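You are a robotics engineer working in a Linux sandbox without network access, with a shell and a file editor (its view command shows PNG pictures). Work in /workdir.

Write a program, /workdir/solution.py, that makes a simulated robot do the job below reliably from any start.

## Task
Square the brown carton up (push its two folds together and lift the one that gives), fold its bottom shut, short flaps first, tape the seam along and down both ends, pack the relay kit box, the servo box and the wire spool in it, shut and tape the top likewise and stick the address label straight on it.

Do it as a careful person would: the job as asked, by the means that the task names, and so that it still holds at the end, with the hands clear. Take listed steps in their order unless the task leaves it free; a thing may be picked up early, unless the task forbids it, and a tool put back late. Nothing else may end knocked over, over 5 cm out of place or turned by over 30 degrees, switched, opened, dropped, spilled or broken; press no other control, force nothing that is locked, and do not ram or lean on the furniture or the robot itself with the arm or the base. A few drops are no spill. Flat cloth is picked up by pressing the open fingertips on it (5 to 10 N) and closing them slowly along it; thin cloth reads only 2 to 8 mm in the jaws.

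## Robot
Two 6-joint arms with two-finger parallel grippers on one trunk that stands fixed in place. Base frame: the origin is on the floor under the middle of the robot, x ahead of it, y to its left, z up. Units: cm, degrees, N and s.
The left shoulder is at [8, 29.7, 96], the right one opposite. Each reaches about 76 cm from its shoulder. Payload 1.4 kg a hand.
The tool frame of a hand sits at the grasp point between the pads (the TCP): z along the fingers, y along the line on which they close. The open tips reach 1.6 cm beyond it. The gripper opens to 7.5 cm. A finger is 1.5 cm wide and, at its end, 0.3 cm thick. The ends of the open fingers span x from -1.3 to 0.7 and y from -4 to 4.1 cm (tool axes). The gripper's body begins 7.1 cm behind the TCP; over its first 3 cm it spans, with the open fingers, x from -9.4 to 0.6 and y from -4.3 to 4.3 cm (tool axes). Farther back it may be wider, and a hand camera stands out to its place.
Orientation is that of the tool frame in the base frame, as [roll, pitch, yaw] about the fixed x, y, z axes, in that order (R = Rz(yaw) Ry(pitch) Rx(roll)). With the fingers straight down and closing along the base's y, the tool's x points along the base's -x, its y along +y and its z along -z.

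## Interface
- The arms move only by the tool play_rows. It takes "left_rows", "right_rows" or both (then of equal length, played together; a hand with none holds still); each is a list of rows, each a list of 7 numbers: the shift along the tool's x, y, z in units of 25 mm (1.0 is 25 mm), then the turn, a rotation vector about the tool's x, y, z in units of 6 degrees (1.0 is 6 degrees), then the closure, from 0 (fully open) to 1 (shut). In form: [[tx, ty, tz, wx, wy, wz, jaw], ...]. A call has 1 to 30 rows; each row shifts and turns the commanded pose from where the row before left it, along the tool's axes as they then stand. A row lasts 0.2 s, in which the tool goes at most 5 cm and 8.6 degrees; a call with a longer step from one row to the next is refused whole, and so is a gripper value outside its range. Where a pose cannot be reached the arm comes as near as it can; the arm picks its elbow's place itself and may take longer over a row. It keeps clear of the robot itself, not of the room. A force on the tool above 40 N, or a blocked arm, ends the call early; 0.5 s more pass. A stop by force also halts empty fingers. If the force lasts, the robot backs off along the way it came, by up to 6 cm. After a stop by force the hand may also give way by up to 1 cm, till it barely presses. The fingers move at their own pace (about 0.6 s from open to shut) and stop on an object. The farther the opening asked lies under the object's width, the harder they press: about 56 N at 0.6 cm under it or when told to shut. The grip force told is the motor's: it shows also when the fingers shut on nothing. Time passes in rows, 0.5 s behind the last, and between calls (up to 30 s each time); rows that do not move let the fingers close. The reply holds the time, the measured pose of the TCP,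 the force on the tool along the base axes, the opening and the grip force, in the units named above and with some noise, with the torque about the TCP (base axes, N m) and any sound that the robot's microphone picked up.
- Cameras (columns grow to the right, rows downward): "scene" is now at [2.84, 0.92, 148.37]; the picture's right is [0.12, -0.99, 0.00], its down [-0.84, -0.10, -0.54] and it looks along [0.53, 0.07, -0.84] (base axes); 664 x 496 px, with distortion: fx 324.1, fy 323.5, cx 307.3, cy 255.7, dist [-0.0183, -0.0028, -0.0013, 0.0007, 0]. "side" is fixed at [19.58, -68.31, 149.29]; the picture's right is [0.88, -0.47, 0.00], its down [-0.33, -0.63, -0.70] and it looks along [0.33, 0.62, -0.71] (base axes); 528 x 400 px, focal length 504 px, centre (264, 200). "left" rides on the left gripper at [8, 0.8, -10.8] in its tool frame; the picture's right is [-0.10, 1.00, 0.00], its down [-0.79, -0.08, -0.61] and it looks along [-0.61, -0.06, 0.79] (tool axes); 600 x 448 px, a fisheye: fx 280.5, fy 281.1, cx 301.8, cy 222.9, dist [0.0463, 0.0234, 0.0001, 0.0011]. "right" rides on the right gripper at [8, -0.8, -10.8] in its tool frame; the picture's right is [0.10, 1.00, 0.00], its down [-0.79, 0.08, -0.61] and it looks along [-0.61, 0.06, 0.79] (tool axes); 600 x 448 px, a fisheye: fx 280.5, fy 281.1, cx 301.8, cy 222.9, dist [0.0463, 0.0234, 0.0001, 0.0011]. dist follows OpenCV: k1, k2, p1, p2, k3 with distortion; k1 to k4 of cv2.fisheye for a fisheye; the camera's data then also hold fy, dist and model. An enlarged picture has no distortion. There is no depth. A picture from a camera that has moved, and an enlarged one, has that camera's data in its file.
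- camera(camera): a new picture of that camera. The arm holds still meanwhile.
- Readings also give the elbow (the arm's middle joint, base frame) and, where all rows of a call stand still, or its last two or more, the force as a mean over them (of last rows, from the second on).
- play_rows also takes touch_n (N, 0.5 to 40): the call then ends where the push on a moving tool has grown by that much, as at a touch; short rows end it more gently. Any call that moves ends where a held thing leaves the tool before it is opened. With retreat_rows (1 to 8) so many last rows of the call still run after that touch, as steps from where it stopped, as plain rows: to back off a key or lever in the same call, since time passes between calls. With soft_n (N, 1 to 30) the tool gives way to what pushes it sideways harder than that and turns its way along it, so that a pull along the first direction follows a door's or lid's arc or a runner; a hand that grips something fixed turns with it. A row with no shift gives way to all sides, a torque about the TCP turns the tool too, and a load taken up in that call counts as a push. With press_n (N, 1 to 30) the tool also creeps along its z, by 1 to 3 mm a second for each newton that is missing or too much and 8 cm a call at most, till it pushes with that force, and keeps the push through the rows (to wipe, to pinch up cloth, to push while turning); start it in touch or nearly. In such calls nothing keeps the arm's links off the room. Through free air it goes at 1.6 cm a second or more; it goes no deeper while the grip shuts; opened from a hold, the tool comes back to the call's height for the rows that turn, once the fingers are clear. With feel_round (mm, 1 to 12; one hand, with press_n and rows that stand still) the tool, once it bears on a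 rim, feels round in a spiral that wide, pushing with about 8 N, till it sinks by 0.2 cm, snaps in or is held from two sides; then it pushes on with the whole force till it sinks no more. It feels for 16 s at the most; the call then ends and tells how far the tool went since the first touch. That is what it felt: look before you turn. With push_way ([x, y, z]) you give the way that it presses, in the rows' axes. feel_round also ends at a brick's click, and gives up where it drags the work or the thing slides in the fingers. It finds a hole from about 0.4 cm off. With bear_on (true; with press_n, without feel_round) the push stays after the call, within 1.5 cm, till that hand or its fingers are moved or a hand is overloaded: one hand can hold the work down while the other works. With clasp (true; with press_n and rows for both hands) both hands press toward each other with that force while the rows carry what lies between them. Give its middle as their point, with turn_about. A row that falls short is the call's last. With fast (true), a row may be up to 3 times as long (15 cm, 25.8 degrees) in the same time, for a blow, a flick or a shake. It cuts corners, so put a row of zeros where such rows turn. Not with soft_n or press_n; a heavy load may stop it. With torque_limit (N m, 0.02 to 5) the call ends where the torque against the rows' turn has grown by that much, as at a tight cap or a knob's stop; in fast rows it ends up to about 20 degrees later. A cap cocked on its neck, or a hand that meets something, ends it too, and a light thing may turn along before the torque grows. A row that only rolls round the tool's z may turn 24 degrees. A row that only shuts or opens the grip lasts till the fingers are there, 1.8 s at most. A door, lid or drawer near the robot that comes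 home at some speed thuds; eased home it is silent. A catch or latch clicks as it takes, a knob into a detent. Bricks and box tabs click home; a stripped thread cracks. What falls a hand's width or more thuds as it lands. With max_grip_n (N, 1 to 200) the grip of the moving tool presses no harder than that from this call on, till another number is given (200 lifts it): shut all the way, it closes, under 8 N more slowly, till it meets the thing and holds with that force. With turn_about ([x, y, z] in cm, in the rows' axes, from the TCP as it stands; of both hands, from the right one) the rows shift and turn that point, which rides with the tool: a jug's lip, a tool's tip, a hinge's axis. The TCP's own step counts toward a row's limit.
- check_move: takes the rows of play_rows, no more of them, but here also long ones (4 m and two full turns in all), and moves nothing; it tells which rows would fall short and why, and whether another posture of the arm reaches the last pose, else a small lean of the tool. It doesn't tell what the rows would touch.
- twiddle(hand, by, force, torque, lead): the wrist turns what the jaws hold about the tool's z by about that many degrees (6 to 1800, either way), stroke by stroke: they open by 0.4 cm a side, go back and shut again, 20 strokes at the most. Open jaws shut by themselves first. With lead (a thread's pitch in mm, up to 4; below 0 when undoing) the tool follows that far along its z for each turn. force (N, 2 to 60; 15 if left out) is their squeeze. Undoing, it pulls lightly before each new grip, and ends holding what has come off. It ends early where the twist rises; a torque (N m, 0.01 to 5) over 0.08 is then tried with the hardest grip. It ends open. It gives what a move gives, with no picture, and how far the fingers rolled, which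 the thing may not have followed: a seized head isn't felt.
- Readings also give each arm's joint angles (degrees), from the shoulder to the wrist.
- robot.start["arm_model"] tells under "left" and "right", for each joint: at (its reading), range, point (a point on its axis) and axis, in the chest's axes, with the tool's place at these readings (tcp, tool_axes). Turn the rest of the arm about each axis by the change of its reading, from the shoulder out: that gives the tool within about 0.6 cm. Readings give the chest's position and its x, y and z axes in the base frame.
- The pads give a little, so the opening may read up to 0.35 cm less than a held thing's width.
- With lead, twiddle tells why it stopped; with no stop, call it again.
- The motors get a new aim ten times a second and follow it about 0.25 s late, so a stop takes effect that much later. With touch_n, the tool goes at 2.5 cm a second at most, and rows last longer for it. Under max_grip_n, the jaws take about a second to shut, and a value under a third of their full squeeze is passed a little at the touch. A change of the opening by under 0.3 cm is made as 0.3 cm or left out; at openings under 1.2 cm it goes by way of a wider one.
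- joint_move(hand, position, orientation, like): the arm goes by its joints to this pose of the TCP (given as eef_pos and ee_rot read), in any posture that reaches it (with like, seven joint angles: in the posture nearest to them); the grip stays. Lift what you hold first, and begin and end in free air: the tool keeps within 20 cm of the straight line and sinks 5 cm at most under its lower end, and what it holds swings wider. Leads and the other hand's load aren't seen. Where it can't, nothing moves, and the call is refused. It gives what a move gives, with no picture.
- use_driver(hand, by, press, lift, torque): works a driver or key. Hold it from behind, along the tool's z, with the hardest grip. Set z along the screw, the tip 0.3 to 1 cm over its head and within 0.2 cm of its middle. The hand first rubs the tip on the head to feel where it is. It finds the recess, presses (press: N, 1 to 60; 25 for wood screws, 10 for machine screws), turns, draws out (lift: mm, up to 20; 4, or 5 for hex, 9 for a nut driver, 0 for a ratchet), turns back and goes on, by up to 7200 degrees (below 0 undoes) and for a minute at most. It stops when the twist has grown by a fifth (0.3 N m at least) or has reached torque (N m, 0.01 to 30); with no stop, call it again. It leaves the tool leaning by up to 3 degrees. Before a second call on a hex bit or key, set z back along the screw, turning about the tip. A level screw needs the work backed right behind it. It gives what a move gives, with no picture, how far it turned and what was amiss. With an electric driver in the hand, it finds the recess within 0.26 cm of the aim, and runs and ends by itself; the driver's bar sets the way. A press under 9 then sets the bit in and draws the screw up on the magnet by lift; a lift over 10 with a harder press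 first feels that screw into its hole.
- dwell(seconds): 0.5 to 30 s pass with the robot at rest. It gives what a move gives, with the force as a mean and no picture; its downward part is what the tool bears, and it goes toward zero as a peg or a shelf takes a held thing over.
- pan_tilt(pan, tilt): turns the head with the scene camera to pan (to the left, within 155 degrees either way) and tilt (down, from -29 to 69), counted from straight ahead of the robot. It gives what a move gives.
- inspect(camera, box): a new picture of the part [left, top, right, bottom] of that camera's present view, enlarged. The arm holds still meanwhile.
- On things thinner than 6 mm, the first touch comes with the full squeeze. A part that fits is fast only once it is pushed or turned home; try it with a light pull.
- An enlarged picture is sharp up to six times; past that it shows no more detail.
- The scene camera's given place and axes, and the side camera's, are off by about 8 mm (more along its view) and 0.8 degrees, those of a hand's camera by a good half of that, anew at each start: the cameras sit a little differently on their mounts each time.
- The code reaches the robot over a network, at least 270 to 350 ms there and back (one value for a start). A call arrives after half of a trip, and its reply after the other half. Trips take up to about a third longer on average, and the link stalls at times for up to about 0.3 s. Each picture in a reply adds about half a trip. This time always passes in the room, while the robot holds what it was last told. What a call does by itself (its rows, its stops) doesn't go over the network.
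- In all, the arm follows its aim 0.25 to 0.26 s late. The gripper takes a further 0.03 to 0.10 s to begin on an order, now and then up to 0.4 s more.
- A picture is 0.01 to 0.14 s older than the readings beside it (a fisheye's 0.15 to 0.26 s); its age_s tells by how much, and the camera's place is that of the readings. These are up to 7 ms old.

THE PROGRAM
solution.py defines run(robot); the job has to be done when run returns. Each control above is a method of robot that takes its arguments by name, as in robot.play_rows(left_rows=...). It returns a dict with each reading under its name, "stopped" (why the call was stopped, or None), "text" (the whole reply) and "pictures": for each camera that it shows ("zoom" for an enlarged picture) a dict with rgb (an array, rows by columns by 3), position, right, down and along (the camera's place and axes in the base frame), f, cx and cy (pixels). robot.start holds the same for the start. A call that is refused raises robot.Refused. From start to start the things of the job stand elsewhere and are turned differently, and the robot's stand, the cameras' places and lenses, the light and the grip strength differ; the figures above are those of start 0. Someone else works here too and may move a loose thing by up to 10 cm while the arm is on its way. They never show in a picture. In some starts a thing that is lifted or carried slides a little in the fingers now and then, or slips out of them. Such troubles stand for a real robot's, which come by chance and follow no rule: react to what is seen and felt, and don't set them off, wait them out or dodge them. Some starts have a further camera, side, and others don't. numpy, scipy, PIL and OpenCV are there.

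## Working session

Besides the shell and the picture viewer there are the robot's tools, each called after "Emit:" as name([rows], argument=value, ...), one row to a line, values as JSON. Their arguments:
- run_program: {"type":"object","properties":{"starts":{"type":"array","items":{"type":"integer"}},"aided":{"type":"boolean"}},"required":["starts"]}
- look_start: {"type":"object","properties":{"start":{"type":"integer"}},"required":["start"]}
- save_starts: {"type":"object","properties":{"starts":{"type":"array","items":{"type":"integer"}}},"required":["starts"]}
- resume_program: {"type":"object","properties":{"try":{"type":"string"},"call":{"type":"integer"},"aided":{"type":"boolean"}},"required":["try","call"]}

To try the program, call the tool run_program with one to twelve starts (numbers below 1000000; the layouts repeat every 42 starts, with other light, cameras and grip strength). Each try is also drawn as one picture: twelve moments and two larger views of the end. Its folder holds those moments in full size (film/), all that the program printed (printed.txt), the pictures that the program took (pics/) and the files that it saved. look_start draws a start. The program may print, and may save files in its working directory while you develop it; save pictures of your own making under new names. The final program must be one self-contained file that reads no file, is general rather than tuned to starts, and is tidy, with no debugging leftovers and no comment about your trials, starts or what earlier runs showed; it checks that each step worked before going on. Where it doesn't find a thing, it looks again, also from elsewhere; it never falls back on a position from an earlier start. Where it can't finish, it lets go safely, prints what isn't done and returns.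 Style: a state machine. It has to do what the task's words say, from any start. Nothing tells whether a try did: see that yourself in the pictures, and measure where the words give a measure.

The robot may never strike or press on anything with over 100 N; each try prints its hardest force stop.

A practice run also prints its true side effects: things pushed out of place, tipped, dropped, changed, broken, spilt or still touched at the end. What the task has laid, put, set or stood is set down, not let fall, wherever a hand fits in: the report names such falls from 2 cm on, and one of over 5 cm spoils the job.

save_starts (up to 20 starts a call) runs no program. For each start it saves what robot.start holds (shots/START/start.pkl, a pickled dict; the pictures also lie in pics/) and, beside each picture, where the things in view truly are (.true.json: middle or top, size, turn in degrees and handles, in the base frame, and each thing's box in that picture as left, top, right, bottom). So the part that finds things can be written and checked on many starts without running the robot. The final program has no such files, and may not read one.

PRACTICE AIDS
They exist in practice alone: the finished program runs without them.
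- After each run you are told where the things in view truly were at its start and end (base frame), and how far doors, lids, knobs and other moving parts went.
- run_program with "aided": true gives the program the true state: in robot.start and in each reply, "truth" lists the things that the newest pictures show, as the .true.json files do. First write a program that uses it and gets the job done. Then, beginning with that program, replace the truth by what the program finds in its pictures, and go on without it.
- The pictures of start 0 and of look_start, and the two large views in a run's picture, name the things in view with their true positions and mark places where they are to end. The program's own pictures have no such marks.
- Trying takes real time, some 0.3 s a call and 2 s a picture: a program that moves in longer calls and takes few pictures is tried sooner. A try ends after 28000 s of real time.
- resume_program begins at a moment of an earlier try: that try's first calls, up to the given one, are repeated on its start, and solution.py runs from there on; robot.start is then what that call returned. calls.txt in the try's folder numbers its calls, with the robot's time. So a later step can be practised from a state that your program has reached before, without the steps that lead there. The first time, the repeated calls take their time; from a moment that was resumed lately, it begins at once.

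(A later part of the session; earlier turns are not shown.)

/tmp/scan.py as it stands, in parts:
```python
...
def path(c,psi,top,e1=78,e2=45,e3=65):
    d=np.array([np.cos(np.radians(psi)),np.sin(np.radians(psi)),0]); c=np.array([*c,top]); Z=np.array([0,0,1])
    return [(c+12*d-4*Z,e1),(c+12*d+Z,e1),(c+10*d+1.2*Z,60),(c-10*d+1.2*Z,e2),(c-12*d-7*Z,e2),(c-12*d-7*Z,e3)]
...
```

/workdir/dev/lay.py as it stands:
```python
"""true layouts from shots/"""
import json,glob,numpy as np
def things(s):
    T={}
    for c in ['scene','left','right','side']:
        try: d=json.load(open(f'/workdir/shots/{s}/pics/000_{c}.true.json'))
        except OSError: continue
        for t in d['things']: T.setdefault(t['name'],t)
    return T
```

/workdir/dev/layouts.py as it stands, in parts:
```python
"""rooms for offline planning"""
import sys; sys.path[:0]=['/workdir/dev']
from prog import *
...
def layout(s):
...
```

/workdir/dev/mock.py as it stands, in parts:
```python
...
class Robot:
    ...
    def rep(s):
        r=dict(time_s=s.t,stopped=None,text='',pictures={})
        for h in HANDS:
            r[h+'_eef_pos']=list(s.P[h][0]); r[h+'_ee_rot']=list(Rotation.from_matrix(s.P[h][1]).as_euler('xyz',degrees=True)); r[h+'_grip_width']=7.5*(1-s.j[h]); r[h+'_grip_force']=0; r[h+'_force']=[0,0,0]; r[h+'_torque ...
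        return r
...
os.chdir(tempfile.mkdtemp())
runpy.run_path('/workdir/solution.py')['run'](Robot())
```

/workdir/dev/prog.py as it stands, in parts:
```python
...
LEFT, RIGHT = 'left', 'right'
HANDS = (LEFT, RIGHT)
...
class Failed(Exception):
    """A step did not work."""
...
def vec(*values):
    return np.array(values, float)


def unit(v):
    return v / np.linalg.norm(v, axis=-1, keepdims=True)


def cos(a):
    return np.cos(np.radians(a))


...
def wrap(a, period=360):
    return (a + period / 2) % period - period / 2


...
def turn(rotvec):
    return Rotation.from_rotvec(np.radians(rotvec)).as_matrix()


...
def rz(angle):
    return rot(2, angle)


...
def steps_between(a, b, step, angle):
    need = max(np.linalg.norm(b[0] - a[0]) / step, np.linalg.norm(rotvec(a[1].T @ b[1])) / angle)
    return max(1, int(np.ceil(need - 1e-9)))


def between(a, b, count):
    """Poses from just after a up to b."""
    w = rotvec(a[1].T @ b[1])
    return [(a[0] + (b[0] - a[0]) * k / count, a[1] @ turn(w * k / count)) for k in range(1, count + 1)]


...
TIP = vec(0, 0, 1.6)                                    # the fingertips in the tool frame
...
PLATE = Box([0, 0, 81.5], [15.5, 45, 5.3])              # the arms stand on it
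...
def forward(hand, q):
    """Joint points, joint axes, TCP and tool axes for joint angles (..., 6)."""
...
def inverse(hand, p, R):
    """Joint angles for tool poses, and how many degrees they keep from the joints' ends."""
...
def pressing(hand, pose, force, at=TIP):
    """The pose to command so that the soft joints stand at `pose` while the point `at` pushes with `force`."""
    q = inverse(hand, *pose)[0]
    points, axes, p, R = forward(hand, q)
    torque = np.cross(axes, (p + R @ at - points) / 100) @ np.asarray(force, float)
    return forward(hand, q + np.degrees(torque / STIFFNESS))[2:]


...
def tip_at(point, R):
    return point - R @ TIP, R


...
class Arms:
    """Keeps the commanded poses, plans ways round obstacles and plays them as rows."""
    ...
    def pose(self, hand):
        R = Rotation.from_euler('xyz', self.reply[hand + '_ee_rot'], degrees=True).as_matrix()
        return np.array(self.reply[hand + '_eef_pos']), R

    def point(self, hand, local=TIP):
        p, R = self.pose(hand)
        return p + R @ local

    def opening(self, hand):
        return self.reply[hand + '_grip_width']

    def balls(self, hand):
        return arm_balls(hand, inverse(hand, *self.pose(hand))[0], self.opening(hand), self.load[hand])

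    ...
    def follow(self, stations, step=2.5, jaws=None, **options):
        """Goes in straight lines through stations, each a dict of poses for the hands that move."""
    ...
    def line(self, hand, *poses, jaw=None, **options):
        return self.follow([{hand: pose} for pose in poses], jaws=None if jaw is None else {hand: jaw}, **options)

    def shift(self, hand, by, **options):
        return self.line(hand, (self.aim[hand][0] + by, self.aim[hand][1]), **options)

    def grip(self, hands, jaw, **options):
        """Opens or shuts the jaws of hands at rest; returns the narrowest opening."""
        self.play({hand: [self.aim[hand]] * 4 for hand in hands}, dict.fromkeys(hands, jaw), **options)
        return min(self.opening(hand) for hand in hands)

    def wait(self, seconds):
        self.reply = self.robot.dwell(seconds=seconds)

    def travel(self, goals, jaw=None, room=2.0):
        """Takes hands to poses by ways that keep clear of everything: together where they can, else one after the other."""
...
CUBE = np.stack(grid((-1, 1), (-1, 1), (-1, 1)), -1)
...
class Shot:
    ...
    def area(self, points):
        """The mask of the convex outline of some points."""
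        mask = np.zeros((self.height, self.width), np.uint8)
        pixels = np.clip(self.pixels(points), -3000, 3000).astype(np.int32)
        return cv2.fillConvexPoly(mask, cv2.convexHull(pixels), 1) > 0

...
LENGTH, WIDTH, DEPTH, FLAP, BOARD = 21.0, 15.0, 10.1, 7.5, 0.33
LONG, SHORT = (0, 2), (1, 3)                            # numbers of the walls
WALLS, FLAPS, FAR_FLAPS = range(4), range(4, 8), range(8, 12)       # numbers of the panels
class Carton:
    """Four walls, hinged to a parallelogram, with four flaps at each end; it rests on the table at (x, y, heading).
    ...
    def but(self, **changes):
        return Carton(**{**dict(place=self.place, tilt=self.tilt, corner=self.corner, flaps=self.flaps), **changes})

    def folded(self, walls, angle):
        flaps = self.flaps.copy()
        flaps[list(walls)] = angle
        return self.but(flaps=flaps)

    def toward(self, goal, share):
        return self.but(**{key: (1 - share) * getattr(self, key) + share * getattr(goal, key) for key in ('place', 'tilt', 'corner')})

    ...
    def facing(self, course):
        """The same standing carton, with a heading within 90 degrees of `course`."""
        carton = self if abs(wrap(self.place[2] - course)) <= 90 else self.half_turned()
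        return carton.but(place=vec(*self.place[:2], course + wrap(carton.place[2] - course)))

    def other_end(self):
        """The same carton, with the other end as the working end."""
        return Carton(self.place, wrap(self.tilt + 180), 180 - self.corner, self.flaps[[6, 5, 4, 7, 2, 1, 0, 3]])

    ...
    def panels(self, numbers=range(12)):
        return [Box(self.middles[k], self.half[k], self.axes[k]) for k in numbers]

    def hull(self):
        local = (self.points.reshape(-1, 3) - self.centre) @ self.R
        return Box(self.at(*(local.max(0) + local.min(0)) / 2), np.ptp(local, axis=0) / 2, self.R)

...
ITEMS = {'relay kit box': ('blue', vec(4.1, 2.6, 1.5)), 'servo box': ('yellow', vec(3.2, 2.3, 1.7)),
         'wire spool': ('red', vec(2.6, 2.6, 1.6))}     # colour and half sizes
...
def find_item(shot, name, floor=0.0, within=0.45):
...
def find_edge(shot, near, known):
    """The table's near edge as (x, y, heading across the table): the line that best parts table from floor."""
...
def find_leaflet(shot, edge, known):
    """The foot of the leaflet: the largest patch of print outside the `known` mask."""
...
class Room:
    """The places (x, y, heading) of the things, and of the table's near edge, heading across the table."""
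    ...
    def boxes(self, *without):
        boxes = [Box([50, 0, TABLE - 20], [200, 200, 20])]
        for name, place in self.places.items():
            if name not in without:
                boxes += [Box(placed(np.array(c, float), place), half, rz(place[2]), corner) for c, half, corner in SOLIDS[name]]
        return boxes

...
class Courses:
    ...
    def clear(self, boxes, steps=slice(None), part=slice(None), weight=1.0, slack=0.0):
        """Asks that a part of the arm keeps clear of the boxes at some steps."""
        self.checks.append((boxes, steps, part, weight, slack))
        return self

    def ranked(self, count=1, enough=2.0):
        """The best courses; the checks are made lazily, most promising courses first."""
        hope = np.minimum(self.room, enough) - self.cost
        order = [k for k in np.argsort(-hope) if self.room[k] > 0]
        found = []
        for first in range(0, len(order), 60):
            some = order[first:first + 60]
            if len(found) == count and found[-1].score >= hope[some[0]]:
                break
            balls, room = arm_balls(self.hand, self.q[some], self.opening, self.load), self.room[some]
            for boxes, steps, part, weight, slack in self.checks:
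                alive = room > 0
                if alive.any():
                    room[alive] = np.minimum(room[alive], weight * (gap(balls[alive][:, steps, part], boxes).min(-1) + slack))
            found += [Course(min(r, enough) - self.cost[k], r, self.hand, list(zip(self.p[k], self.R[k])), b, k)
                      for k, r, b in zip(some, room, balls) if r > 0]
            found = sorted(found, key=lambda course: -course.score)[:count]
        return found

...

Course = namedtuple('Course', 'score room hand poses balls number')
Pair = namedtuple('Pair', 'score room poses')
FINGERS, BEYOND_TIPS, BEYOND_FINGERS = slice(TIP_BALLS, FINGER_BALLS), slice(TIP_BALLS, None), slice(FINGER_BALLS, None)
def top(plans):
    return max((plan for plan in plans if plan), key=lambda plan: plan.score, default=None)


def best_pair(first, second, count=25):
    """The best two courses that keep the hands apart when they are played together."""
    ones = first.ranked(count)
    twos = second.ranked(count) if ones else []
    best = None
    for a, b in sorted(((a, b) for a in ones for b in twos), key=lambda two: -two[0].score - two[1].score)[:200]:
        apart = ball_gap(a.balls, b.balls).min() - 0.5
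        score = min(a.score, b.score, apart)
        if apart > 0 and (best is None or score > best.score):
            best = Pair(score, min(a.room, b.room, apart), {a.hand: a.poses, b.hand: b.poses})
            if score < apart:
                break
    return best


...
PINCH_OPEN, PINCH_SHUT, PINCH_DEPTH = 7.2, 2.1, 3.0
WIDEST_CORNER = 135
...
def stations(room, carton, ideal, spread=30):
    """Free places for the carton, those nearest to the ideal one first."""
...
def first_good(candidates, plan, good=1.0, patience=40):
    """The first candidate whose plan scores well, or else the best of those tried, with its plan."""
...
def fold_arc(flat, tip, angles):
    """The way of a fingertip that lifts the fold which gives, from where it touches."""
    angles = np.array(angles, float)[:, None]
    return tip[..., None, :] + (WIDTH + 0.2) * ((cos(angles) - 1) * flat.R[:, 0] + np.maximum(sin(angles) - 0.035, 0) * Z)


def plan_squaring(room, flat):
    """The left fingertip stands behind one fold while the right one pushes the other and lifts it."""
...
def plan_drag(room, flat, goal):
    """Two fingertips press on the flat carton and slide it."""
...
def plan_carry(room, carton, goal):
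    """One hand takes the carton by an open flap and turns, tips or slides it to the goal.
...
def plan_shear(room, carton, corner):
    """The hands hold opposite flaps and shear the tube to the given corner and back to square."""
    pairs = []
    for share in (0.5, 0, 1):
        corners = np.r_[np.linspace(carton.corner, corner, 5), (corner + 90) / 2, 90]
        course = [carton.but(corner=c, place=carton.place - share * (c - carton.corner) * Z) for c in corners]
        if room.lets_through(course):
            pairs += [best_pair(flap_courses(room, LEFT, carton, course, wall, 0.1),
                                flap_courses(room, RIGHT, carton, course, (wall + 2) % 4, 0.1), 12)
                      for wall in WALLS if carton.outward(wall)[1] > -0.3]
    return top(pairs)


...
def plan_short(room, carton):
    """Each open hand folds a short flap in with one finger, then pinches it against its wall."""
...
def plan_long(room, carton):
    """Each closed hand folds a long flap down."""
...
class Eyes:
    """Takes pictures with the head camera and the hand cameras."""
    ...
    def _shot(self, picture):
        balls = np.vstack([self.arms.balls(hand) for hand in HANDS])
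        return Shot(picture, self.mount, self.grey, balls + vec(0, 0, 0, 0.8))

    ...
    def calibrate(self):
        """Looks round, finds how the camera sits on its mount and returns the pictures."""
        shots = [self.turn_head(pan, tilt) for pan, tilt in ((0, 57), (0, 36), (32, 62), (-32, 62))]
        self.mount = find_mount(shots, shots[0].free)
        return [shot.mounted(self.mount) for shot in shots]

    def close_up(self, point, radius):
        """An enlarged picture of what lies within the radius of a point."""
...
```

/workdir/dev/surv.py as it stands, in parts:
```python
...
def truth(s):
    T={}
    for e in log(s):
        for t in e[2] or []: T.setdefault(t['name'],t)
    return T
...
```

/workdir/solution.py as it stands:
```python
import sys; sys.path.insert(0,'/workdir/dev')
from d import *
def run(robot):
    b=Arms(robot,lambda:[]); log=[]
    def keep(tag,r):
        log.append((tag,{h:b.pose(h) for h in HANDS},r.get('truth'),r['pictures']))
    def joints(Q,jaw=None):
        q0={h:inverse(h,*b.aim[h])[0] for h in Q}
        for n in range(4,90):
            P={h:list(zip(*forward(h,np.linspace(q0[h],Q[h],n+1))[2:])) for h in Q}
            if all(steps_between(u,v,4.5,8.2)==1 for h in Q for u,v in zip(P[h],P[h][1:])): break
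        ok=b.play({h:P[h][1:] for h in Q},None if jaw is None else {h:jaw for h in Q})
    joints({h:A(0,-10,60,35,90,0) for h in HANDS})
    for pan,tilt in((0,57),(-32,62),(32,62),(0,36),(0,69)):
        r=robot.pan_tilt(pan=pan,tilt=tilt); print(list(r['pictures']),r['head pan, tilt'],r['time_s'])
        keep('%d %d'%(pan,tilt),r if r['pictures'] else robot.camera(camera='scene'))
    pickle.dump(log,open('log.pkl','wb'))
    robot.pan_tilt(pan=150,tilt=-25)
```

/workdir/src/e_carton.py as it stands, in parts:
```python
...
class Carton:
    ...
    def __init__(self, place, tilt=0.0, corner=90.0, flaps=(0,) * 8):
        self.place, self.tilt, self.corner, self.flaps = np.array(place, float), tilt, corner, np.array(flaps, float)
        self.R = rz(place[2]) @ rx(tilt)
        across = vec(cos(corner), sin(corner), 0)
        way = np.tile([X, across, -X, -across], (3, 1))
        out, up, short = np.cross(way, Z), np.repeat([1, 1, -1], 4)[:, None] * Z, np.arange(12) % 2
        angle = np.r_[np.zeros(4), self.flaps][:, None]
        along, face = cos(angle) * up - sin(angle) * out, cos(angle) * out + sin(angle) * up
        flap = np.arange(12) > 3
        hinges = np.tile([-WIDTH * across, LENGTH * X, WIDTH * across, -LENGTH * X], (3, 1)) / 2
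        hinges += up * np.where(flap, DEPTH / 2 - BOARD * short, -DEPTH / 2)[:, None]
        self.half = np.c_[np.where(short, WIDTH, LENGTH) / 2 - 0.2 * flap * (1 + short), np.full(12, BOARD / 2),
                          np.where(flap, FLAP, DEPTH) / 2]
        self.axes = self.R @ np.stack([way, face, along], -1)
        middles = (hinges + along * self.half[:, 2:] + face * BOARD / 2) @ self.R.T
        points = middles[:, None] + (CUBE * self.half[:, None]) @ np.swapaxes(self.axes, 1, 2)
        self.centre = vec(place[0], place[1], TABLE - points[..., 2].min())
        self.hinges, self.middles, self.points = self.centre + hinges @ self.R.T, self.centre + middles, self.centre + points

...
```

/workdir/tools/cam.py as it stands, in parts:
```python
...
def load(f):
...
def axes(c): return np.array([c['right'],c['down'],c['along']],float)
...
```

View /workdir/view/m.png

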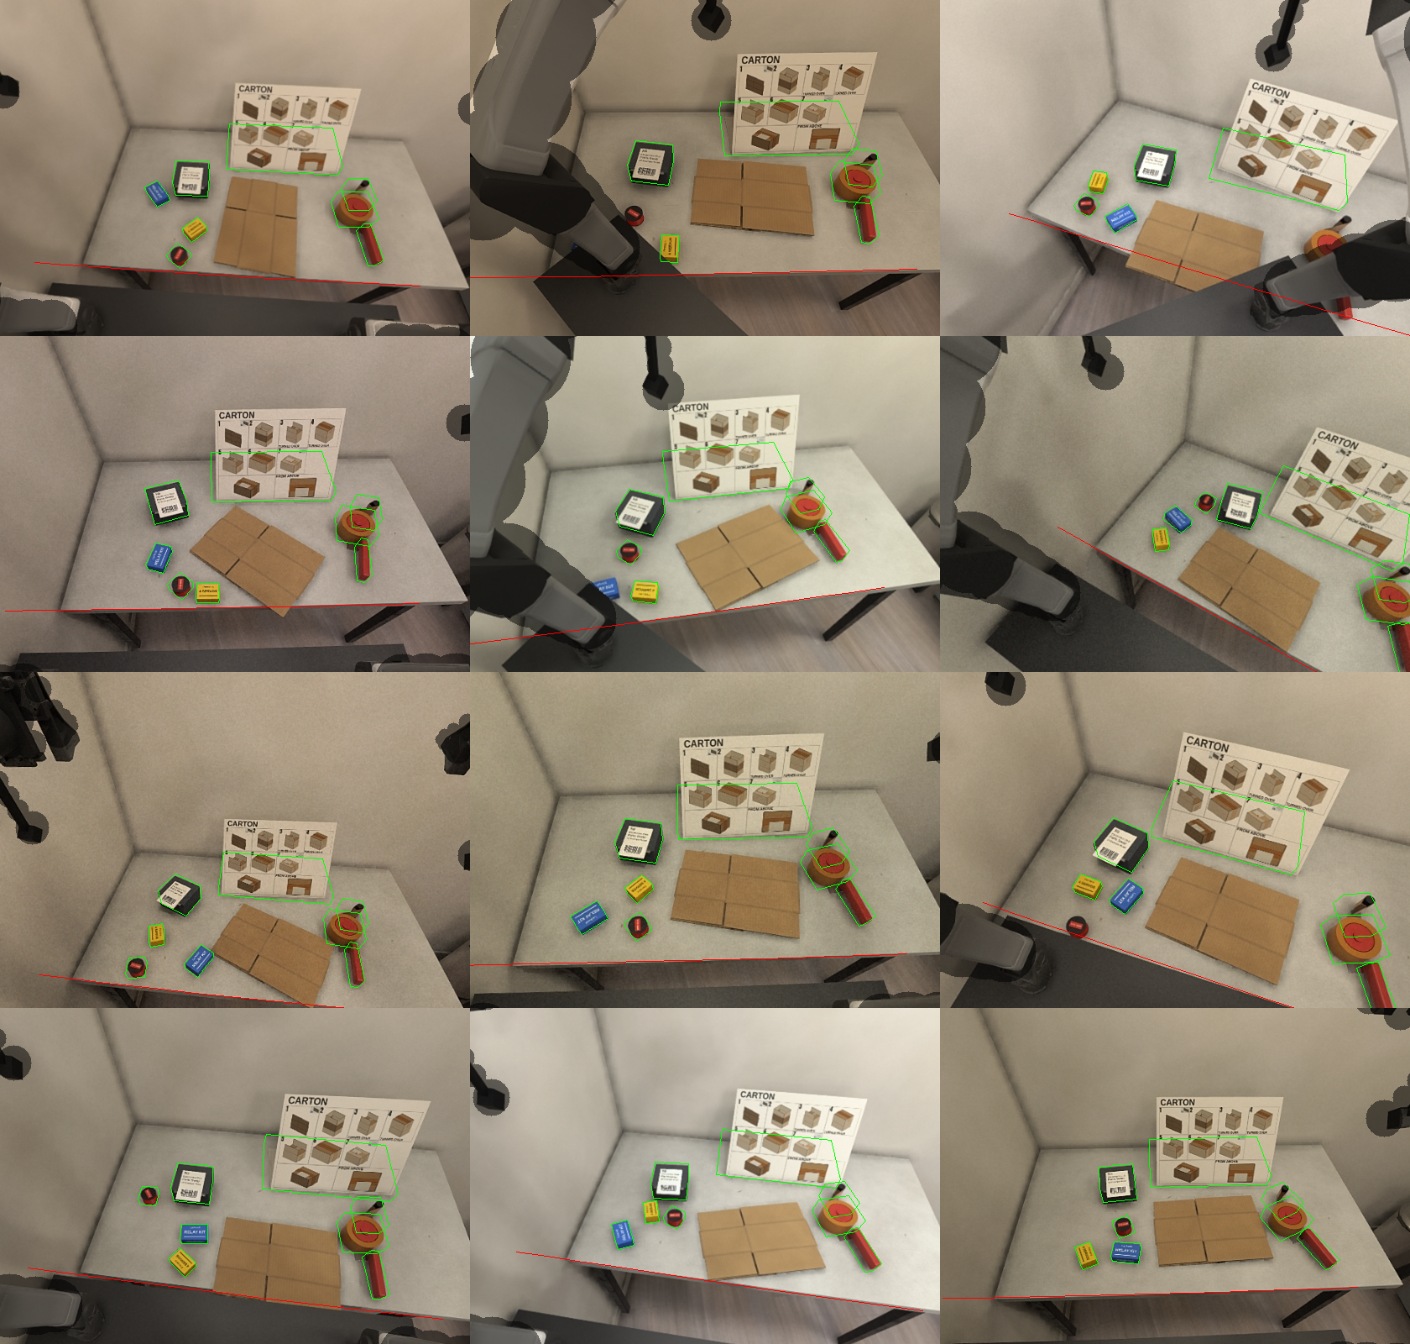

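```bash
cd /workdir; cat > src/j_job.py <<'E'
# ---------------------------------------------------------------- the job

RAISED = vec(0, -10, 60, 35, 90, 0)                     # joint angles that leave the table in view
SQUARING_PLACE, FLAP_PLACE, TAPING_PLACE = vec(44, -12, -90), vec(39, -4, -90), vec(46, -14, -43)


def thing_outline(shot, boxes, margin):
    mask = np.zeros_like(shot.free)
    for box in boxes:
        mask |= shot.area(box.centre + (CUBE * (box.half + margin)) @ box.R.T)
    return mask


class Job:
    """The state machine: each state does one step, checks it and names the next state."""

    def __init__(self, robot):
        self.robot, self.room, self.carton = robot, Room(), None
        self.arms = Arms(robot, lambda: self.room.boxes() + (self.carton.panels() if self.carton else []))
        self.eyes = Eyes(robot, self.arms)
        self.bottom_done = False

    # -- looking

    def raise_arms(self, *hands, jaw=None):
        goals = {hand: forward(hand, RAISED)[2:] for hand in hands or HANDS}
        goals = {hand: goal for hand, goal in goals.items() if np.linalg.norm(goal[0] - self.arms.aim[hand][0]) > 3}
        if goals:
            self.arms.travel(goals, jaw)

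    def look(self, expected):
        raise NotImplementedError

    def still_there(self):
        """Looks again when the hands have come near, as the carton may have been moved meanwhile."""
        before = self.carton
        self.look(before)
        if np.abs(self.carton.points - before.points)[WALLS].max() > 1.3:
            raise Failed('the carton has been moved')

    def survey(self):
        self.raise_arms()
        shots = self.eyes.calibrate()
        finders = {'carton': find_flat, 'gun': find_gun, 'label': find_label,
                   **{name: lambda shot, name=name: find_item(shot, name) for name in ITEMS}}
        found = {}
        for name, finder in finders.items():
            found[name] = next((place for place in map(finder, shots) if place is not None), None)
            if found[name] is None:
                raise Failed('the %s is not to be seen' % name)
        self.carton = Carton(found.pop('carton'), 90, 2)
        self.room.places.update(found)
        shot = max(shots, key=lambda shot: shot.axes[2] @ unit(self.carton.centre - shot.origin))
        known = thing_outline(shot, self.room.boxes()[1:] + [self.carton.hull(), PLATE], 1.2)
        self.room.edge = edge = find_edge(shot, self.carton.centre, known)
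        left = rz(edge[2])[:2, 1]
        wall = max([place[:2] @ left + 12 for place in found.values()] + [vec(x, 43) @ left for x in (-15, 15)])
        self.room.places['wall'] = np.r_[edge[:2] + wall * left, edge[2]]
        leaflet = find_leaflet(shot, edge, known)
        if leaflet is not None:
            self.room.places['leaflet'] = leaflet
        self.gun_home = found['gun']
        return 'square_up'

    # -- moving the carton

    def approach(self, plan, jaw):
        self.arms.travel({hand: poses[0] for hand, poses in plan.poses.items()}, jaw)
        self.still_there()

    def play(self, plan, steps, **options):
        return self.arms.follow([{hand: poses[k] for hand, poses in plan.poses.items()} for k in steps], **options)

    def by_flaps(self, plan, goal, hold=None):
        """Takes hold of flaps, goes through the plan and lets go."""
        hands, count = list(plan.poses), len(next(iter(plan.poses.values())))
        self.approach(plan, 0.5 if self.carton.tilt == 0 else 0.07)
        self.play(plan, [1], step=1.2)
        held = self.arms.grip(hands, 1) > 0.1
        if held:
            pause, seconds = hold or (count - 2, 0)
            self.play(plan, range(2, pause + 1), step=1.5)
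            if hold:
                self.arms.wait(seconds)
                self.play(plan, range(pause + 1, count - 1), step=1.5)
            self.carton = goal
        self.arms.grip(hands, 0.55)
        self.play(plan, [-1 if held else 0], step=1.5)
        self.raise_arms(*hands)
        self.look(self.carton)
        if not held:
            raise Failed('the flap was missed')

    def bring(self, ideal, plan, good=1.0, spread=30):
        """Takes the standing carton to a place where `plan` can be done, if it isn't at one, and returns that plan."""
        for _ in range(3):
            self.carton = self.carton.facing(ideal[2])
            made = plan(self.carton)
            if made and made.score >= good:
                return made

            def both(goal):
                there = plan(goal)
                way = there and plan_carry(self.room, self.carton, goal)
                return way and Plan(min(there.score, way.score + 0.5), way.poses)

            goal, way = first_good(stations(self.room, self.carton, ideal, spread), both, good + 0.4)
            if not way or made and made.score > way.score - 0.3:
                break
            self.by_flaps(way, goal)
            good = min(good, way.score / 2)
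        else:
            made = plan(self.carton)
        if not made:
            raise Failed('there is no room to work on the carton')
        return made

    # -- squaring up

    def square_up(self):
        self.look(self.carton)
        if self.carton.corner > 30:
            return 'stand_up'
        plan = plan_squaring(self.room, self.carton) if abs(wrap(self.carton.place[2] + 90)) < 70 else None
        if not plan or plan.score < 0.3:
            goal, there = first_good(stations(self.room, self.carton, SQUARING_PLACE), lambda c: plan_squaring(self.room, c))
            if there and (not plan or there.score > plan.score + 0.3):
                self.drag(goal)
                return 'square_up'
        if not plan:
            raise Failed('there is no room to square the carton up')
        self.lift_fold(plan)
        self.raise_arms()
        self.look(self.carton)
        if self.carton.corner < 30:
            raise Failed('the carton stayed flat')
        return 'stand_up'

    def lift_fold(self, plan):
        arms, flat = self.arms, self.carton
        along, R = flat.R[:, 0], {hand: plan.poses[hand][0][1] for hand in HANDS}
        tips = {hand: plan.poses[hand][0][0] + R[hand] @ TIP for hand in HANDS}
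        arms.travel({hand: tip_at(tips[hand] + 5 * Z, R[hand]) for hand in HANDS}, 1)
        self.still_there()
        arms.follow([{hand: tip_at(tips[hand] + 1.8 * Z, R[hand]) for hand in HANDS}], step=1.2)
        for hand in HANDS:
            arms.shift(hand, -3.3 * Z, step=0.5, touch_n=10)
            tips[hand][2] = arms.point(hand)[2]
        table, hover = tips[RIGHT][2], 0.55
        for inward in (0, 1, 2, 3, 3.7):
            arms.play({RIGHT: between(arms.aim[RIGHT], tip_at(tips[RIGHT] - inward * along + hover * Z, R[RIGHT]), 2)})
            hover += 0.6 * (table + 0.3 - arms.point(RIGHT)[2])
        tips = {LEFT: arms.point(LEFT), RIGHT: vec(*arms.point(RIGHT)[:2], table + hover)}

        def push(force, tip):
            goals = {LEFT: pressing(LEFT, tip_at(tips[LEFT], R[LEFT]), 0.7 * force * along - 3 * Z),
                     RIGHT: pressing(RIGHT, tip_at(tip, R[RIGHT]), -force * along)}
            return {hand: between(arms.aim[hand], goal, max(4, steps_between(arms.aim[hand], goal, 1.5, 4))) for hand, goal in goals.items()}

        arms.play(push(6, tips[RIGHT]))
        span, fold = (arms.point(RIGHT) - arms.point(LEFT)) @ along, tips[RIGHT] + 0.8 * Z
        for force in (6, 12, 17, 22, 27, 32):
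            moved = arms.play(push(force, fold))
            if not moved or (arms.point(RIGHT) - arms.point(LEFT)) @ along < span - 3:
                break
        fold[2] -= 0.8
        for angle, force in ((6, 14), (15, 10), (30, 7), (45, 6), (60, 5), (75, 4), (90, 3), (100, 2), (107, 2)):
            arms.play(push(force, fold_arc(flat, fold, [angle])[0]))
        arms.wait(6)
        arms.line(RIGHT, *[tip_at(tip + 0.6 * along, R[RIGHT]) for tip in fold_arc(flat, fold, (90, 75, 60, 45))], step=1.5)
        arms.follow([{LEFT: tip_at(tips[LEFT] + 2.5 * (Z - 0.7 * along), R[LEFT]),
                      RIGHT: tip_at(fold_arc(flat, fold, [45])[0] + 2 * along + 5 * Z, R[RIGHT])}], step=1.5)
        self.carton = flat.but(corner=60, place=flat.place - np.r_[along[:2] * (1 + WIDTH / 2 * (1 - cos(60))), 0])

    def drag(self, goal):
        """Slides the flat carton toward a goal, by at most 45 degrees."""
        flat, arms = self.carton, self.arms
        angle = wrap(goal.place[2] - flat.place[2])
        goal = goal.but(place=vec(*goal.place[:2], flat.place[2] + angle))
        goal = flat.toward(goal, 1 / np.ceil(abs(angle) / 45 + 0.01))
        plan = plan_drag(self.room, flat, goal)
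        if not plan:
            raise Failed('the flat carton cannot be slid')
        above = lambda k, z: {hand: (poses[k][0] + z * Z, poses[k][1]) for hand, poses in plan.poses.items()}
        arms.travel(above(0, 4), 1)
        self.still_there()
        arms.follow([above(0, 0.5)], step=1)
        arms.follow([{hand: pressing(hand, pose, -7 * Z) for hand, pose in above(k, 0).items()} for k in range(4)], step=0.8)
        arms.follow([above(3, 0.5), above(3, 4)], step=1)
        self.raise_arms()
        self.carton = goal

    def stand_up(self):
        """Tips the lying carton so that its working end is on top."""
        self.look(self.carton)
        if self.carton.tilt:
            tube = self.carton
            ideal = vec(*FLAP_PLACE[:2], tube.place[2] / 2 - 45)
            goal, plan = first_good(stations(self.room, tube.but(tilt=0), ideal, 60), lambda c: plan_carry(self.room, tube, c), 1.2)
            if not plan:
                raise Failed('there is no room to stand the carton up')
            self.by_flaps(plan, goal)
        if self.carton.tilt:
            raise Failed('the carton did not stand up')
        return 'pack' if self.bottom_done else 'true_up'

    def true_up(self):
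        """Bends the corner creases past square until the tube stays square."""
        self.look(self.carton)
        for seconds in (4, 15, 30):
            off = self.carton.corner - 90
            if abs(off) < 5:
                break
            corner = WIDEST_CORNER + 3 if off < 0 else 60 - off / 2
            plan = self.bring(FLAP_PLACE, lambda c: plan_shear(self.room, c, corner), 0.3, 60)
            self.by_flaps(plan, plan.goal, (5, seconds))
        if abs(self.carton.corner - 90) > 9:
            raise Failed('the carton will not stay square')
        return 'fold_short'

    # -- folding

    def fold_short(self):
        self.look(self.carton)
        plan = self.bring(FLAP_PLACE, lambda c: plan_short(self.room, c), 0.7)
        self.approach(plan, 1 - PINCH_OPEN / 7.5)
        self.play(plan, range(1, 5), step=1.2)
        self.play(plan, [5], step=0.2, jaws=dict.fromkeys(HANDS, 1 - PINCH_SHUT / 7.5), jaws_over=(0, 1))
        self.arms.wait(15)
        self.play(plan, [4], step=0.4, jaws=dict.fromkeys(HANDS, 1 - PINCH_OPEN / 7.5), jaws_over=(0, 1))
        self.play(plan, [6], step=1.5)
        self.carton = self.carton.folded(SHORT, 90)
        self.raise_arms()
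        self.look(self.carton)
        if self.carton.flaps[list(SHORT)].min() < 84:
            raise Failed('a short flap springs back too far')
        return 'fold_long'

    def fold_long(self):
        self.look(self.carton)
        plan = self.bring(TAPING_PLACE, lambda c: plan_long(self.room, c) if abs(c.place[2] + 43) < 10 else None, 0.7)
        self.approach(plan, 1)
        self.play(plan, range(1, 6), step=1.2)
        self.arms.wait(15)
        self.play(plan, (4, 3, 2, 1), step=1.5)
        self.carton = self.carton.folded(LONG, 50)
        self.raise_arms()
        self.look(self.carton)
        return None


E
python3 - <<'E'
p='/workdir/src/g_room.py'; s=open(p).read()
s=s.replace("Course = namedtuple('Course', 'score room hand poses balls number')\nPair = namedtuple('Pair', 'score room poses')","Plan = namedtuple('Plan', 'score poses balls number goal', defaults=(None,) * 3)     # poses: a course for each hand")
s=s.replace("Course(min(r, enough) - self.cost[k], r, self.hand, list(zip(self.p[k], self.R[k])), b, k)","Plan(min(r, enough) - self.cost[k], {self.hand: list(zip(self.p[k], self.R[k]))}, b, k)")
s=s.replace("Pair(score, min(a.room, b.room, apart), {a.hand: a.poses, b.hand: b.poses})","Plan(score, {**a.poses, **b.poses}, goal=goal)").replace("def best_pair(first, second, count=25):","def best_pair(first, second, count, goal=None):")
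s=s.replace("key=lambda course: -course.score","key=lambda plan: -plan.score")
open(p,'w').write(s)
p='/workdir/src/h_plans.py'; s=open(p).read()
s=s.replace("(wall + 2) % 4, 0.1), 12)","(wall + 2) % 4, 0.1), 12, course[-1])")
open(p,'w').write(s)
E
cat > dev/harness.py <<'E'


# ================================================================ DEV HARNESS (not part of the final program)
import os, glob, pickle, copyreg, time, traceback
np.set_printoptions(precision=1, suppress=True, linewidth=200, legacy='1.25')
def startno():
    m = re.search(r'start(\d+)', os.getcwd()); return int(m.group(1)) if m else 0
def sig(r): return np.r_[r['time_s'] / 5, r['left_eef_pos'], r['right_eef_pos'], r['left_grip_width'], r['right_grip_width']]
def dump(c): return c and (c.place, c.tilt, c.corner, c.flaps)
def show(c): return '%s t%d c%.0f f%s' % (c.place, c.tilt, c.corner, c.flaps.round().astype(int))
class Spy:
    def __init__(s, robot): s.robot, s.start, s.Refused, s.n, s.truth, s.fresh, s.heard = robot, robot.start, robot.Refused, 0, {}, {}, []
    def __getattr__(s, name):
        def call(**k):
            s.n += 1; r = getattr(s.robot, name)(**k)
            if r.get('pictures'): s.fresh = {t['name']: t for t in r.get('truth') or []}; s.truth.update(s.fresh)
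            if r.get('stopped') and 'touch' not in r['stopped']: print('  STOP@%d' % s.n, r['stopped'][:110])
            if 'out of reach' in r['text'] or 'would meet' in r['text']: print('  SHORT@%d' % s.n, [l for l in r['text'].split('\n') if 'reach' in l or 'meet' in l][0][:140])
            s.heard += [l[7:] for l in r['text'].split('\n') if l.startswith('heard')]
            return r
        return call
NAMES = ['brown carton' + (' %s wall' % w if w != 'front' else '') for w in ('front', 'right', 'back', 'left')] + \
        ['brown carton %s %s flap' % (w, e) for e in ('bottom', 'top') for w in ('front', 'right', 'back', 'left')]
def true_carton(T, expected, flipped):
    have = [k for k in range(12) if NAMES[k] in T and 'centre' in T[NAMES[k]]]
    if len(have) < 2: return None
    P = np.array([T[NAMES[k]]['centre'] for k in have]); old = expected.other_end().flaps if flipped else expected.flaps
    fl = [T[NAMES[k]]['now'] if k in have else None for k in range(4, 12)]
    fl = [f if f is not None else (fl[(k + 2) % 4 + k // 4 * 4] or old[k]) for k, f in enumerate(fl)]
    cs = [180 - T[n]['now'] if 'back' in n else T[n]['now'] for n in NAMES[1:4] if n in T]
    corner = cs[0] if cs else expected.corner
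    best = None
    for tilt in (0, 90, -90, 180):
        M = Carton(vec(0, 0, 0), tilt, corner, fl).middles[have]; a, b = M - M.mean(0), P - P.mean(0)
        h = np.degrees(np.arctan2((a[:, 0] * b[:, 1] - a[:, 1] * b[:, 0]).sum(), (a[:, :2] * b[:, :2]).sum()))
        t = P.mean(0) - rz(h) @ M.mean(0); e = np.abs(M @ rz(h).T + [t[0], t[1], 0] - P).mean()
        if best is None or e < best[0]: best = (e, Carton(vec(t[0], t[1], h), tilt, corner, fl))
    c = best[1].other_end() if flipped else best[1]
    if best[0] > .3: print('   (truth misfit %.1f)' % best[0])
    if c.tilt == 0: return c.facing(expected.place[2])
    if c.tilt == -expected.tilt: c = Carton(c.place + vec(0, 0, 180), -c.tilt, c.corner, c.flaps[[2, 3, 0, 1, 6, 7, 4, 5]])
    return c.but(place=vec(*c.place[:2], expected.place[2] + wrap(c.place[2] - expected.place[2])))
class DevJob(Job):
    def log(s, kind, shot, *more):
        pic = dict(shot.picture); pic['rgb'] = cv2.imencode('.jpg', pic['rgb'], [1, 97])[1]
        with open('looks.pkl', 'ab') as f:
            pickle.dump((kind, s.state, pic, s.eyes.mount, s.eyes.grey, np.vstack([s.arms.balls(h) for h in HANDS]), dict(s.room.places), {h: s.arms.pose(h) for h in HANDS}, *more), f)
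    def look(s, expected):
        if USE_VISION:
            try: Job.look(s, expected)
            finally:
                t = true_carton(s.robot.fresh, expected, s.bottom_done)
                for shot in s.eyes.recent: s.log('carton', shot, dump(expected), dump(t))
                s.eyes.recent.clear()
                if t is None or VERBOSE: print('  see', show(s.carton))
                if t is not None and (VERBOSE or np.abs(t.points - s.carton.points)[:4].max() > .8): print('  TRUE', show(t), 'seen', show(s.carton))
            return
        shot = s.eyes.close_up(expected.centre, 22); T = dict(s.robot.fresh)
        s.carton = true_carton(T, expected, s.bottom_done)
        s.log('carton', shot, dump(expected), dump(s.carton))
        if s.carton is None: s.carton = expected; print('  no truth')
        elif np.abs(s.carton.points - expected.points).max() > .25: print('  true', show(s.carton), 'off', s.carton.place - expected.place)
    def save(s):
        s.arms.play({LEFT: [s.arms.aim[LEFT]]})
        d = {k: v for k, v in s.__dict__.items() if k not in ('robot', 'arms', 'eyes', 'room', 'carton')}
        v = s.eyes.view
        with open('state3.pkl', 'ab') as f:
            pickle.dump((sig(s.arms.reply), d, dump(s.carton), s.room.__dict__, (s.arms.aim, s.arms.jaw, s.arms.load), (s.eyes.mount, s.eyes.grey, v and v.picture), s.robot.n), f)
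    def restore(s):
        for f in sorted(glob.glob('/workdir/runs/*_start%d/state3.pkl' % startno()))[::-1]:
            with open(f, 'rb') as fh:
                while True:
                    try: e = pickle.load(fh)
                    except EOFError: break
                    if np.abs(e[0] - sig(s.robot.start)).max() < .5:
                        s.__dict__.update(e[1]); s.carton = e[2] and Carton(*e[2]); s.room.__dict__.update(e[3])
                        s.arms.aim, s.arms.jaw, s.arms.load = e[4]; s.eyes.mount, s.eyes.grey, pic = e[5]; s.eyes.view = pic and s.eyes._shot(pic); s.robot.n = e[6]
                        return True
        print('NO SAVED STATE')
def run(robot):
    job = DevJob(Spy(robot)); job.state = 'survey'; fails = 0
    if robot.start['time_s'] > 0: job.restore(); RESUMED(job)
    while job.state and job.state != STOP_AT:
        job.save(); print('%s @%d t=%d' % (job.state, job.robot.n, job.arms.reply['time_s']), *job.robot.heard); job.robot.heard.clear()
        try: job.state = getattr(job, job.state)()
        except Failed as e:
            print('  FAILED', e); fails += 1
            if fails > MAX_FAILS: break
            if hasattr(job, 'recover'): job.recover()
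            else: job.raise_arms()
    job.save(); print('end %s @%d t=%d' % (job.state, job.robot.n, job.arms.reply['time_s']), *job.robot.heard)
    if QUIET: job.raise_arms(); robot.pan_tilt(pan=150, tilt=-25)
USE_VISION, VERBOSE, STOP_AT, MAX_FAILS, QUIET = False, False, None, 1, False
RESUMED = lambda job: None
E
cat > tools/build.py <<'E'
"""build.py -> dev/prog.py;  build.py final -> solution.py;  build.py dev 'python code' -> solution.py with the harness"""
import glob,sys
s=''.join(open(f).read() for f in sorted(glob.glob('/workdir/src/*.py'))).rstrip()+'\n'
open('/workdir/dev/prog.py','w').write(s)
if sys.argv[1:2]==['final']: open('/workdir/solution.py','w').write(s)
if sys.argv[1:2]==['dev']: open('/workdir/solution.py','w').write(s+open('/workdir/dev/harness.py').read()+'\n'.join(open(a).read() if a.endswith('.py') else a for a in sys.argv[2:])+'\n')
print(len(s.split('\n')),'lines')
E
cat > dev/mock2.py <<'E'
"""kinematic dry run of solution.py (dev build) on layouts: python3 dev/mock2.py STATE s1 s2 ..."""
import sys,os,tempfile,time,types,io,contextlib
sys.path.insert(0,'/workdir/dev')
import layouts
import numpy as np
M=types.ModuleType('sol'); exec(compile(open('/workdir/solution.py').read(),'/workdir/solution.py','exec'),M.__dict__)
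from scipy.spatial.transform import Rotation
class Robot:
    class Refused(Exception): pass
    def __init__(s):
        s.P={h:M.forward(h,M.RAISED)[2:] for h in M.HANDS}; s.j={h:0 for h in M.HANDS}; s.t=0; s.start=s.rep()
    def rep(s,stopped=None):
        r=dict(time_s=s.t,stopped=stopped,text='heard: rip, snap',pictures={})
        for h in M.HANDS:
            r[h+'_eef_pos']=list(s.P[h][0]); r[h+'_ee_rot']=list(Rotation.from_matrix(s.P[h][1]).as_euler('xyz',degrees=True)); r[h+'_grip_width']=max(.3,7.5*(1-s.j[h])); r[h+'_grip_force']=0; r[h+'_force']=[0,0,0]; r[h+'_torque']=[0,0,0]
        return r
    def play_rows(s,**k):
        for h in M.HANDS:
            for w in k.get(h+'_rows',[]):
                assert np.linalg.norm(w[:3])<=2.001 and np.linalg.norm(w[3:6])<=8.6/6 and 0<=w[6]<=1,w
                p,R=s.P[h]; s.P[h]=(p+R@w[:3]*2.5,R@M.turn(np.array(w[3:6])*6)); s.j[h]=w[6]
                m=M.inverse(h,*s.P[h])[1]
                if m<0: s.bad=min(getattr(s,'bad',0),m)
        s.t+=.8+.2*max(len(k.get(h+'_rows',[])) for h in M.HANDS)
        return s.rep()
    def dwell(s,seconds): s.t+=seconds; return s.rep()
class MockJob(M.Job):
    def look(s,expected): s.carton=expected; s.robot.t+=1.5
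    def bring(s,*a,**k):
        p=M.Job.bring(s,*a,**k); print(' [%s %.1f]'%(s.carton.place.round(0),p.score),end=''); return p
if os.path.exists('/workdir/dev/mock_extra.py'): exec(open('/workdir/dev/mock_extra.py').read())
for n in map(int,sys.argv[2:]):
    job=MockJob(Robot()); r,flat=layouts.layout(n); job.room.places,job.room.edge=r.places,r.edge; job.carton=M.Carton(flat.place,90,2); job.gun_home=r.places['gun']
    st='square_up'; print(n,end=''); c0=time.process_time()
    for k in range(40):
        if not st or st==sys.argv[1]: break
        t0=time.process_time(); print(' |',st,end='')
        try: st=getattr(job,st)()
        except M.Failed as e: print(' FAILED',e,end=''); break
        if time.process_time()-t0>6: print(' (%.0fs)'%(time.process_time()-t0),end='')
        if getattr(job.robot,'bad',0): print(' REACH%.0f'%job.robot.bad,end=''); job.robot.bad=0
    print('  t=%d cpu=%d'%(job.robot.t,time.process_time()-c0),flush=True)
E
python3 tools/build.py dev; python3 dev/mock2.py x 11 0 18 7 40
```

```text
1361 lines
11 | square_up | stand_upTraceback (most recent call last):
  File "/workdir/dev/mock2.py", line 38, in <module>
    try: st=getattr(job,st)()
            ~~~~~~~~~~~~~~~^^
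  File "/workdir/solution.py", line 1313, in stand_up
    self.by_flaps(plan, goal)
    ~~~~~~~~~~~~~^^^^^^^^^^^^
  File "/workdir/solution.py", line 1189, in by_flaps
    self.play(plan, [1], step=1.2)
    ~~~~~~~~~^^^^^^^^^^^^^^^^^^^^^
  File "/workdir/solution.py", line 1183, in play
    return self.arms.follow([{hand: poses[k] for hand, poses in plan.poses.items()} for k in steps], **options)
           ~~~~~~~~~~~~~~~~^^^^^^^^^^^^^^^^^^^^^^^^^^^^^^^^^^^^^^^^^^^^^^^^^^^^^^^^^^^^^^^^^^^^^^^^^^^^^^^^^^^^
  File "/workdir/solution.py", line 292, in follow
    count = max(steps_between(last[hand], station[hand], step, 3 * min(step, 2.5)) for hand in paths)
  File "/workdir/solution.py", line 292, in <genexpr>
    count = max(steps_between(last[hand], station[hand], step, 3 * min(step, 2.5)) for hand in paths)
                ~~~~~~~~~~~~~^^^^^^^^^^^^^^^^^^^^^^^^^^^^^^^^^^^^^^^^^^^^^^^^^^^^^
  File "/workdir/solution.py", line 84, in steps_between
    need = max(np.linalg.norm(b[0] - a[0]) / step, np.linalg.norm(rotvec(a[1].T @ b[1])) / angle)
                                                                  ~~~~~~^^^^^^^^^^^^^^^
  File "/workdir/solution.py", line 51, in rotvec
    return np.degrees(Rotation.from_matrix(R).as_rotvec())
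                      ~~~~~~~~~~~~~~~~~~~~^^^
  File "scipy/spatial/transform/_rotation.pyx", line 1143, in scipy.spatial.transform._rotation.Rotation.from_matrix
ValueError: Non-positive determinant (left-handed or null coordinate frame) in rotation matrix 0: [[ 1.  0.  0.]
 [ 0. -1. -0.]
 [-0. -0.  1.]].
```

```bash
cd /workdir; sed -i 's/np.stack(\[way, face, along\], -1)/np.stack([np.cross(face, along), face, along], -1)/' src/e_carton.py; python3 tools/build.py dev; python3 dev/mock2.py x 11 0 18 7 40 3 31
```

```text
1361 lines
11 | square_up | stand_up | true_up [[ 35.  -6. -92.] 1.7] | fold_short [[ 35.  -6. -92.] 1.8] | fold_long [[ 47. -15. -43.] 2.0]  t=207 cpu=2
0 | square_up | stand_up | true_up [[ 38.  -3. -78.] 1.8] | fold_short [[ 38.  -3. -93.] 1.8] | fold_long [[ 47. -12. -42.] 2.0]  t=202 cpu=1
18 | square_up | stand_up | true_up [[ 35.  -9. -96.] 1.8] | fold_short [[  35.   -9. -110.] 1.8] | fold_long [[ 38. -15. -45.] 2.0]  t=206 cpu=3
7 | square_up FAILED the flat carton cannot be slid  t=1 cpu=0
40 | square_up | stand_up | true_up [[ 38.  -6. -96.] 1.8] | fold_short [[  38.   -6. -110.] 1.8] | fold_long [[ 38.  -9. -41.] 2.0]  t=202 cpu=2
3 | square_up | stand_up | true_up [[ 38.  -3. -92.] 1.7] | fold_short [[ 38.  -3. -92.] 1.8] | fold_long [[ 44.  -9. -40.] 2.0]  t=202 cpu=1
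31 | square_up | stand_up | true_up [[ 41.  -3. -92.] 1.5] | fold_short [[ 41.  -3. -92.] 1.8] | fold_long [[ 47. -15. -43.] 2.0]  t=202 cpu=1
```

```bash
cd /workdir
python3 tools/build.py dev 'QUIET=True'
```

```text
1361 lines
```

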